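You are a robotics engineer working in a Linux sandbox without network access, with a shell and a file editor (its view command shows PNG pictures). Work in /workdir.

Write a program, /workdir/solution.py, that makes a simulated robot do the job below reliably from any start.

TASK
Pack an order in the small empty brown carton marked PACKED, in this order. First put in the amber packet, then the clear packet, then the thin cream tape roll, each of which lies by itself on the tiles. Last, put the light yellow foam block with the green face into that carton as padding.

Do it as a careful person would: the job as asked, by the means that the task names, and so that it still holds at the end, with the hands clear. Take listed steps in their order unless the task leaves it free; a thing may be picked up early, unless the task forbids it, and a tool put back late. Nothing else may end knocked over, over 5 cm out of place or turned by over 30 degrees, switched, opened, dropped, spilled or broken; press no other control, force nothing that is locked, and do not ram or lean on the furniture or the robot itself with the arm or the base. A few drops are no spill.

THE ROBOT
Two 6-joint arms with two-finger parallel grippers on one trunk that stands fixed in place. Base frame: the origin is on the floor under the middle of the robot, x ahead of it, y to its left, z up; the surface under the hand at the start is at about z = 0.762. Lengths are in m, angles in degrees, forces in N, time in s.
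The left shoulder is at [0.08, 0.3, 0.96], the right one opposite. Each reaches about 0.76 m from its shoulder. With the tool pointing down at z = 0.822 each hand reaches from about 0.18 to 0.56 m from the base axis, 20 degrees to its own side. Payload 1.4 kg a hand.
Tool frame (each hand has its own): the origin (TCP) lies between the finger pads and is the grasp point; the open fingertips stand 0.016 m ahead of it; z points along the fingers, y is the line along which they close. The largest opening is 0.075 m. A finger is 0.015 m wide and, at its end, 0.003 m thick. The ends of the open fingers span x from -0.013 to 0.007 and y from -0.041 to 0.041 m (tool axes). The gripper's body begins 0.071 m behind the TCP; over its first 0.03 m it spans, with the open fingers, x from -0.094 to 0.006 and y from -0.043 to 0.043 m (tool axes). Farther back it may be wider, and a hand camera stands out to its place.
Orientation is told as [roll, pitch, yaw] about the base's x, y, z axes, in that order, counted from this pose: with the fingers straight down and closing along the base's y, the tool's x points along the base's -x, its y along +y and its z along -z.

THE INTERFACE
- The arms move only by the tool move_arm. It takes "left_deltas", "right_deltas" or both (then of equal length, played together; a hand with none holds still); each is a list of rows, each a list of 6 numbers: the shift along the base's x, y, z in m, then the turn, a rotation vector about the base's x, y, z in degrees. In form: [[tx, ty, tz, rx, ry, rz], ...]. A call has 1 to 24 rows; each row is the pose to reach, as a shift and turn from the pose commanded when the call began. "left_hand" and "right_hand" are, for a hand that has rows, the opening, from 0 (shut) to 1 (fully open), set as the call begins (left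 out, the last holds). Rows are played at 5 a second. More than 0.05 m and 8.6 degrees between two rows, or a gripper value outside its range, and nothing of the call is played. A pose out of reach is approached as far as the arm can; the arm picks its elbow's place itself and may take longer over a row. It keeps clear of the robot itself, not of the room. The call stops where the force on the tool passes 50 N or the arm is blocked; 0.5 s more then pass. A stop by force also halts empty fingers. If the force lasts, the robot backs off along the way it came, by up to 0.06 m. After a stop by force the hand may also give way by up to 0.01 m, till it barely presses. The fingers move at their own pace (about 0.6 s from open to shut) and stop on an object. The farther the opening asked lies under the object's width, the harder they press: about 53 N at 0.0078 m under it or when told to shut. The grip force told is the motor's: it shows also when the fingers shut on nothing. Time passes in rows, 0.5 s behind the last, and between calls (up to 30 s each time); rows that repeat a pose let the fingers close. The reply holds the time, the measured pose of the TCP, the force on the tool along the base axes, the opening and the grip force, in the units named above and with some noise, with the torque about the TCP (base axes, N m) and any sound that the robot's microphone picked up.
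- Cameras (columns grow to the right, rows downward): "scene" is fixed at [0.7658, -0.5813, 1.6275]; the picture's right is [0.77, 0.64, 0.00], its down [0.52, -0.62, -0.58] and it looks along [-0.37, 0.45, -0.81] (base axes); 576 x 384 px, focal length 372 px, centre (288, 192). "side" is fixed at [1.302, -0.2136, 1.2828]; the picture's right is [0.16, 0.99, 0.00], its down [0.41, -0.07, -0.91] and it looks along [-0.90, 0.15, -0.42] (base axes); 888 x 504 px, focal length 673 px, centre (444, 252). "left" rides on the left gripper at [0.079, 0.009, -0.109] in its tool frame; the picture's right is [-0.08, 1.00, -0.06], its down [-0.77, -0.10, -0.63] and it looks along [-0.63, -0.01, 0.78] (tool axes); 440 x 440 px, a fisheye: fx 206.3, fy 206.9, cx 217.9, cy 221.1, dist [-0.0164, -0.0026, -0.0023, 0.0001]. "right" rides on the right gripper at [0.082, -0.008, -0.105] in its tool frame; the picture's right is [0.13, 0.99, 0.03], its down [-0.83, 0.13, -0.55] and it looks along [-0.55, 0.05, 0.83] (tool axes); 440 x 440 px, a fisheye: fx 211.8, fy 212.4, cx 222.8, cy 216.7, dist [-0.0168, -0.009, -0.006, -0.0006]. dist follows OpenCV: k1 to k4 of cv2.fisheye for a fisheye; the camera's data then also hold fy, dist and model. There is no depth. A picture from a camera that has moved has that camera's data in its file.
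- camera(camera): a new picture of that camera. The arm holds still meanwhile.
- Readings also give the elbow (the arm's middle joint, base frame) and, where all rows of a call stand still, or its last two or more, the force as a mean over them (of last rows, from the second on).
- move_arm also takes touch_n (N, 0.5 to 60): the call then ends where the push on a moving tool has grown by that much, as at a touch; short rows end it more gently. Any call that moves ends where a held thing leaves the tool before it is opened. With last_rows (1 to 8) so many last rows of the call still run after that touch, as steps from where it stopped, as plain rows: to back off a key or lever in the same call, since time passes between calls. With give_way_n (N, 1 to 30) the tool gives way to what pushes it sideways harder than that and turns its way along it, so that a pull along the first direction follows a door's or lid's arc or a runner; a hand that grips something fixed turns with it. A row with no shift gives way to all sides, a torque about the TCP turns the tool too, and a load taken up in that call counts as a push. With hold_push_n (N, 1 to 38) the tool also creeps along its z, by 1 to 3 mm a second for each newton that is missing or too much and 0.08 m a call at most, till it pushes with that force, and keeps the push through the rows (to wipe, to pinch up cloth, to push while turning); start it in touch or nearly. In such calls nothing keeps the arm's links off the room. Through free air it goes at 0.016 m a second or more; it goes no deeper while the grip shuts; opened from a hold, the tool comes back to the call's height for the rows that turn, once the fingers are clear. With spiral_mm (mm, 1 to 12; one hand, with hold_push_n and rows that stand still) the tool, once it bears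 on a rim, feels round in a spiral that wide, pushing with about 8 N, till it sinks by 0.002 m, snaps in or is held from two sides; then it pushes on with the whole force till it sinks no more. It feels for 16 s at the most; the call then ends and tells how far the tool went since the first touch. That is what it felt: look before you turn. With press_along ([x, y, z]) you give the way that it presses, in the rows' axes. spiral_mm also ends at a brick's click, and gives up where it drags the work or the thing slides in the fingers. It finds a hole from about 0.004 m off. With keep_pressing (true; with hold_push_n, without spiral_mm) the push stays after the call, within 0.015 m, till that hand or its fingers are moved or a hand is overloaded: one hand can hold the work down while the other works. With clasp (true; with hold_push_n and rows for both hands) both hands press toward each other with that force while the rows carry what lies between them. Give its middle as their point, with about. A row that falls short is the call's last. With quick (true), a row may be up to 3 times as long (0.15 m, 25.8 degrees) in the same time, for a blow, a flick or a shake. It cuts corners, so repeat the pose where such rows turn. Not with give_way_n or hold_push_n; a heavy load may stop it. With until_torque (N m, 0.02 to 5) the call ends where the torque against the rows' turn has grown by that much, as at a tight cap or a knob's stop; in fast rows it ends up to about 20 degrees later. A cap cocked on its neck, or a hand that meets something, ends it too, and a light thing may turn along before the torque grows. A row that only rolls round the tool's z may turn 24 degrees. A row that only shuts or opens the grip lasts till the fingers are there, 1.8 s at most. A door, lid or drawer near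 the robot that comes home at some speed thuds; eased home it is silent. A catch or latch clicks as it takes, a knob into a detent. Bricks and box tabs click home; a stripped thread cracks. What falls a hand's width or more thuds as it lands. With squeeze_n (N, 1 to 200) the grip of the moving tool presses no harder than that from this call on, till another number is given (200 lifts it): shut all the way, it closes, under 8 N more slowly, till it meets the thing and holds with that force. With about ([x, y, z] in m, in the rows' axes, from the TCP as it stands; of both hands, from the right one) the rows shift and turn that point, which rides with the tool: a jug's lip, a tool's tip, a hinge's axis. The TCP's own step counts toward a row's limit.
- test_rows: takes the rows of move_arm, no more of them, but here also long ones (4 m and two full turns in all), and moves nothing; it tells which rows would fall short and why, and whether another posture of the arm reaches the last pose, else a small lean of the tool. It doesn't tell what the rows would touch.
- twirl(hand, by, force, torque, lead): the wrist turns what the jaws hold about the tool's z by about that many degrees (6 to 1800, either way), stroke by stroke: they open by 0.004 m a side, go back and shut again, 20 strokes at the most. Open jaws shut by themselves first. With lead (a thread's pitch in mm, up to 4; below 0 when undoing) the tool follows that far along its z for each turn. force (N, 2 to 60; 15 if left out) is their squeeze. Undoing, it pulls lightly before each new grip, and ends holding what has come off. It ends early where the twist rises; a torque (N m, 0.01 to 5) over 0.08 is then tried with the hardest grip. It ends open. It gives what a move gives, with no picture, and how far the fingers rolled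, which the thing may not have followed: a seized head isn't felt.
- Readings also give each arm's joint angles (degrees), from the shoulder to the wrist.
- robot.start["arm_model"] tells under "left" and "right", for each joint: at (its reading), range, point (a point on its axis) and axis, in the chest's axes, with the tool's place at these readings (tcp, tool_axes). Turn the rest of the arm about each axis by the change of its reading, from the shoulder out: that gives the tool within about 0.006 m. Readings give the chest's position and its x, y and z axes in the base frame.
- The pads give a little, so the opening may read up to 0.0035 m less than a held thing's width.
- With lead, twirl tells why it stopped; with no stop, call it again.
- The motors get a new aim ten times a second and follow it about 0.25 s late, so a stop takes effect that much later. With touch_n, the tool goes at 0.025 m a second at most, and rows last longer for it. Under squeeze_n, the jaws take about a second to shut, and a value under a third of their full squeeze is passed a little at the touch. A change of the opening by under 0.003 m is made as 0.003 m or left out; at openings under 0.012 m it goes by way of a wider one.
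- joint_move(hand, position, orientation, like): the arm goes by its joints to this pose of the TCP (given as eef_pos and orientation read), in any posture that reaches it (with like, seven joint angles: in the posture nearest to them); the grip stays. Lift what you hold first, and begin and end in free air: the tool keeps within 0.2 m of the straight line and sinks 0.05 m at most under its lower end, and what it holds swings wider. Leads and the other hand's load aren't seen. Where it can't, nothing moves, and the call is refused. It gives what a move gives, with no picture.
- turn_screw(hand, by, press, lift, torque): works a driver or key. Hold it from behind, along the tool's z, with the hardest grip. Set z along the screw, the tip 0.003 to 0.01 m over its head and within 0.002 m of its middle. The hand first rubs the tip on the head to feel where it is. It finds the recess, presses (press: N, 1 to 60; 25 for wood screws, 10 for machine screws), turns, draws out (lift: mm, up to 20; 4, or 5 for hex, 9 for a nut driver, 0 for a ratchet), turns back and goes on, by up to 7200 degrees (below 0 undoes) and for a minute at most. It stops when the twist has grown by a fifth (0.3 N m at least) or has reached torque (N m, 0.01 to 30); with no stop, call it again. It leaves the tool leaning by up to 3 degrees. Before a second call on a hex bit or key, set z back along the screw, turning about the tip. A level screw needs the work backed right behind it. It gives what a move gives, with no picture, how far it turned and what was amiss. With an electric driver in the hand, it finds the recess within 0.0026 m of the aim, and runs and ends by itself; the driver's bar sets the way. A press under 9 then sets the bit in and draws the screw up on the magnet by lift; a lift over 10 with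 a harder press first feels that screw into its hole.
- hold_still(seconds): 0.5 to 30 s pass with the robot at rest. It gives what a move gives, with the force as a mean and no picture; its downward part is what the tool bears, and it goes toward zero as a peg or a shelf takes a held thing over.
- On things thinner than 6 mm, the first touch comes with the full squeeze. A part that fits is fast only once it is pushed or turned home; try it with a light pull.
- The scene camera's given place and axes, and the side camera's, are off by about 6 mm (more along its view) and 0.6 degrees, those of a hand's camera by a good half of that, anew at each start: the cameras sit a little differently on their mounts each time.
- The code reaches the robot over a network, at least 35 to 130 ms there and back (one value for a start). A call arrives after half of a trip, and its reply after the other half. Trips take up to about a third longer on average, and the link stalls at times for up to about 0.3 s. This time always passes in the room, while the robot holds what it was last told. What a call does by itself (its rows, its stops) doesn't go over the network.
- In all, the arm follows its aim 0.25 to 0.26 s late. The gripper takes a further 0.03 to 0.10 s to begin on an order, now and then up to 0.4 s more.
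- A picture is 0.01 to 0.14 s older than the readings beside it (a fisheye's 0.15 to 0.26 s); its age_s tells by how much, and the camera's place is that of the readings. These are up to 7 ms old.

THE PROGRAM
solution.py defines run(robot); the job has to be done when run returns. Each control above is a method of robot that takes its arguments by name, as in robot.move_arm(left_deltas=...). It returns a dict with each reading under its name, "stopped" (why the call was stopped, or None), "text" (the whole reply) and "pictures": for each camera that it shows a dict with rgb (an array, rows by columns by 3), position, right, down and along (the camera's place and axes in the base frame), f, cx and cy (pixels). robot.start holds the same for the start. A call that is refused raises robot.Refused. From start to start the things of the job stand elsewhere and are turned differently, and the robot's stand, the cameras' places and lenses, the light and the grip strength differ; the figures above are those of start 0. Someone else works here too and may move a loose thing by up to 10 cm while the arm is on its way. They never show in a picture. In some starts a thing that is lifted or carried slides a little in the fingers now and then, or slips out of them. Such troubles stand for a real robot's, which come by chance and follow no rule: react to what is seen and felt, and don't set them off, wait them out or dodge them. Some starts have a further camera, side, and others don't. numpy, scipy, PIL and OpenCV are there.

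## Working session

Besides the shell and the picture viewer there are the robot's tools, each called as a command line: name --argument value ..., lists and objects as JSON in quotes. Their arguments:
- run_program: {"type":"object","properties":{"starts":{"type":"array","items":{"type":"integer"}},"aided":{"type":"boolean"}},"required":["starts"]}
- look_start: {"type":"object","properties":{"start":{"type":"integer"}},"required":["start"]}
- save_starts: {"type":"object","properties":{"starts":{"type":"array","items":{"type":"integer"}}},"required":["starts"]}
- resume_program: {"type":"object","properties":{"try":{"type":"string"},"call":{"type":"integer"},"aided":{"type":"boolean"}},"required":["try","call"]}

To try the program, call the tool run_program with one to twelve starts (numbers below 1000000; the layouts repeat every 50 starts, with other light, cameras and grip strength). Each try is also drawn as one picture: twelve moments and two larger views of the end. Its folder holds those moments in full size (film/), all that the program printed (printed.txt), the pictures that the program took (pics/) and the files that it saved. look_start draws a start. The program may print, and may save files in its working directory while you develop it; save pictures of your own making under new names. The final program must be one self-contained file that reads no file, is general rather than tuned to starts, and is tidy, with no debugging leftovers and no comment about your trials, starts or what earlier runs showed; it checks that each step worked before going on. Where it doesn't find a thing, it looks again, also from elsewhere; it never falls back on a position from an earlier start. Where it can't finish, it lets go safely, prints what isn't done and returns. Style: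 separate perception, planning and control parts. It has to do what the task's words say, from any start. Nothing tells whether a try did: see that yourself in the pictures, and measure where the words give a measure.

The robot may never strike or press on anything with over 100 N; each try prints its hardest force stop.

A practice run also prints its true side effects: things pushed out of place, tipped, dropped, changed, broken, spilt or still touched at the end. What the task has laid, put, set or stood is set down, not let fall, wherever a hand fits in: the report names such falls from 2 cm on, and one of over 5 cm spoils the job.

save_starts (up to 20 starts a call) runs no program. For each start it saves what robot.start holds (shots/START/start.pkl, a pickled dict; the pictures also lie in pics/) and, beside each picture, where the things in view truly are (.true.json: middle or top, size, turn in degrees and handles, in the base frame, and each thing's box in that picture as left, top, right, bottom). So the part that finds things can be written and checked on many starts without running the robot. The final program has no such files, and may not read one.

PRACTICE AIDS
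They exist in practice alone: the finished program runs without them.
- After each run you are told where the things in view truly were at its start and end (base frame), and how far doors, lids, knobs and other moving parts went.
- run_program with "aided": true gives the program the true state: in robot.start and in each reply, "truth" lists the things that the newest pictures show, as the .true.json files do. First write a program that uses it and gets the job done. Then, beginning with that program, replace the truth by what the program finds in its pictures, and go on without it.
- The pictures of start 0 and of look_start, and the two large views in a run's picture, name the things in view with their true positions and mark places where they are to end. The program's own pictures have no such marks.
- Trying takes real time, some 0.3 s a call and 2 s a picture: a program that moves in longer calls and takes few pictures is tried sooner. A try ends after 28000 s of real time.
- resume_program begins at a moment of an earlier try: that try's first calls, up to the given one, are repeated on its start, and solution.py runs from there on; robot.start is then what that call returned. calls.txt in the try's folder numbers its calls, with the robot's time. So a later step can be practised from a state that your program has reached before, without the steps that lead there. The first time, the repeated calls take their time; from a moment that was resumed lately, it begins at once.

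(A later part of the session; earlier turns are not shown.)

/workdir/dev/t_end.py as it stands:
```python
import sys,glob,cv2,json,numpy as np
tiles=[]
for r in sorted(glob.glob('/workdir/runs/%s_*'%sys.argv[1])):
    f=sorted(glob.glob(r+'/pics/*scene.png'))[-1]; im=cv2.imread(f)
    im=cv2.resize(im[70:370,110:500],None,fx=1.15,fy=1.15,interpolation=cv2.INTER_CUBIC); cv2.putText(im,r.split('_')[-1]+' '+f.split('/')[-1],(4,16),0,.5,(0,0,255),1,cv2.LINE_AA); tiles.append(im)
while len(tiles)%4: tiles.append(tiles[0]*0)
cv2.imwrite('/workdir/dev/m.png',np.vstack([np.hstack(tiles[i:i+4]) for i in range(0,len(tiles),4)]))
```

```bash
cd /workdir; sed -i 's/fx=1.15,fy=1.15/fx=0.85,fy=0.85/; s/%4/%6/; s/i+4/i+6/; s/len(tiles),4/len(tiles),6/' dev/t_end.py; python3 dev/t_end.py '02[12]'; cmp solution.py runs/022_start49/solution.py && cmp solution.py runs/020_start20/solution.py && echo same; grep -n -i -E 'open\(|truth|trace|debug|pickle|trial[s ]|start [0-9]' solution.py | cut -c1-120; cat runs/02[012]_*/printed.txt | sort | uniq -c; grep -l -E "isn't where|doesn't show" runs/02[012]_*/printed.txt | wc -l; for r in runs/02[012]_*; do ls $r/pics | grep -q side || echo "$r no side camera"; done
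```

```text
same
540:        trial = replace(block, place=near.mean(0), yaw=yaw)
576:        trial = changed(change)
     30 The amber packet is in the carton.
     30 The clear packet is in the carton.
     30 The foam block is in the carton.
     30 The tape roll is in the carton.
      1 Trying again: the amber packet doesn't show under the hand.
      9 Trying again: the amber packet isn't where it was.
      1 Trying again: the amber packet slipped.
      2 Trying again: the clear packet isn't where it was.
      1 Trying again: the tape roll isn't where it was.
11
```

View /workdir/dev/m.png

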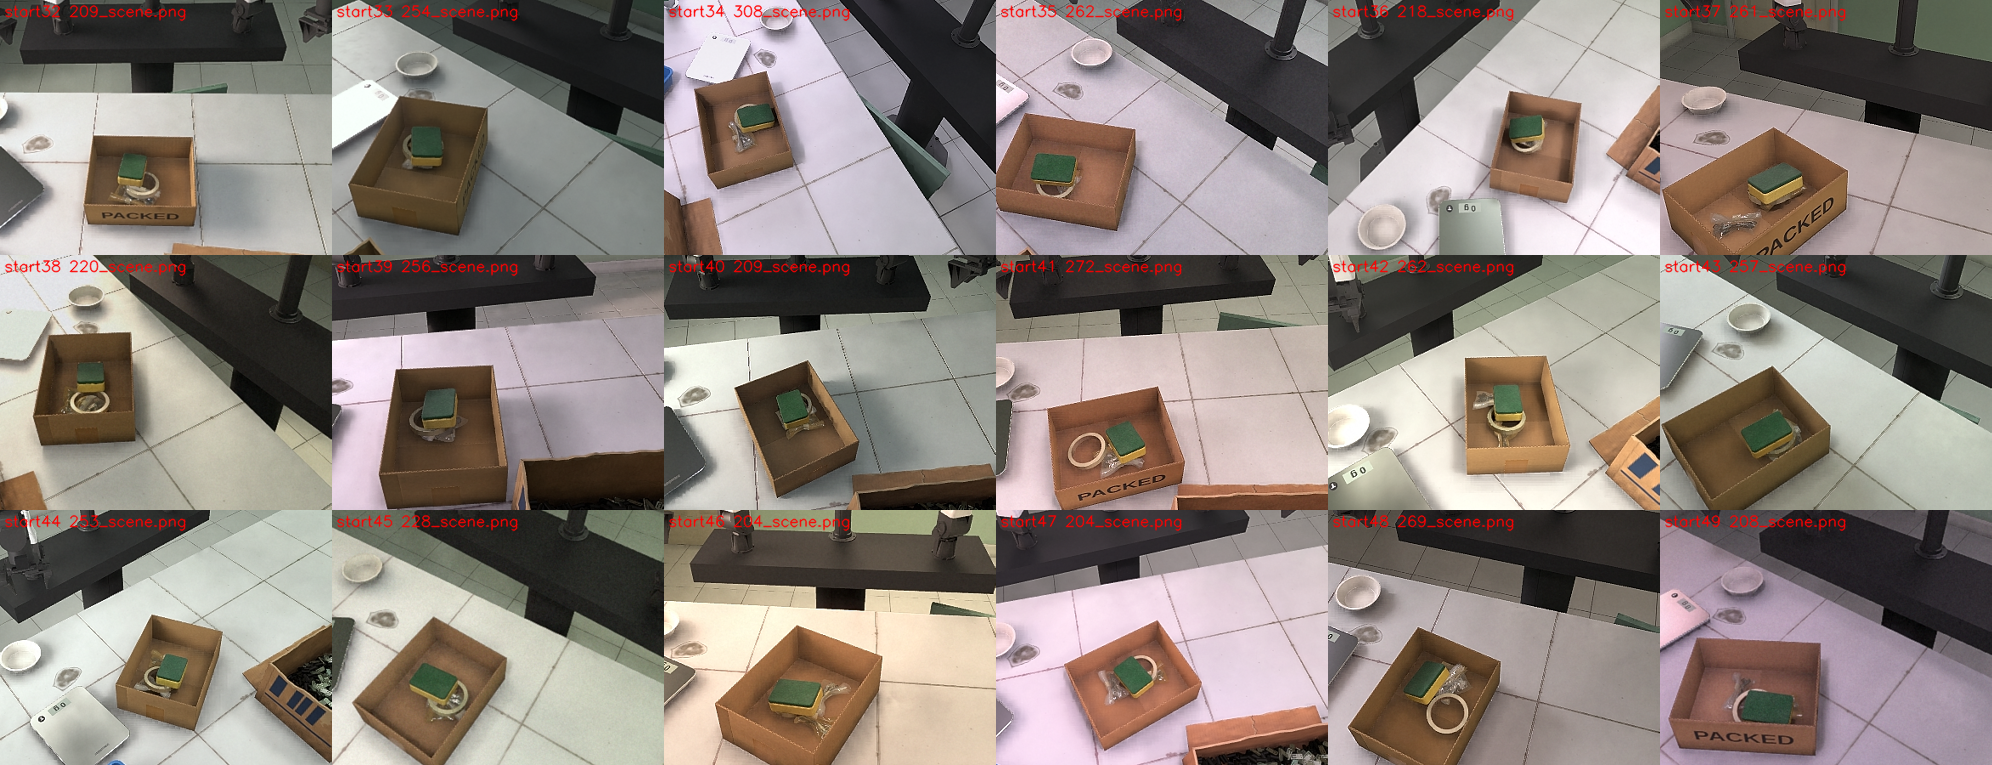

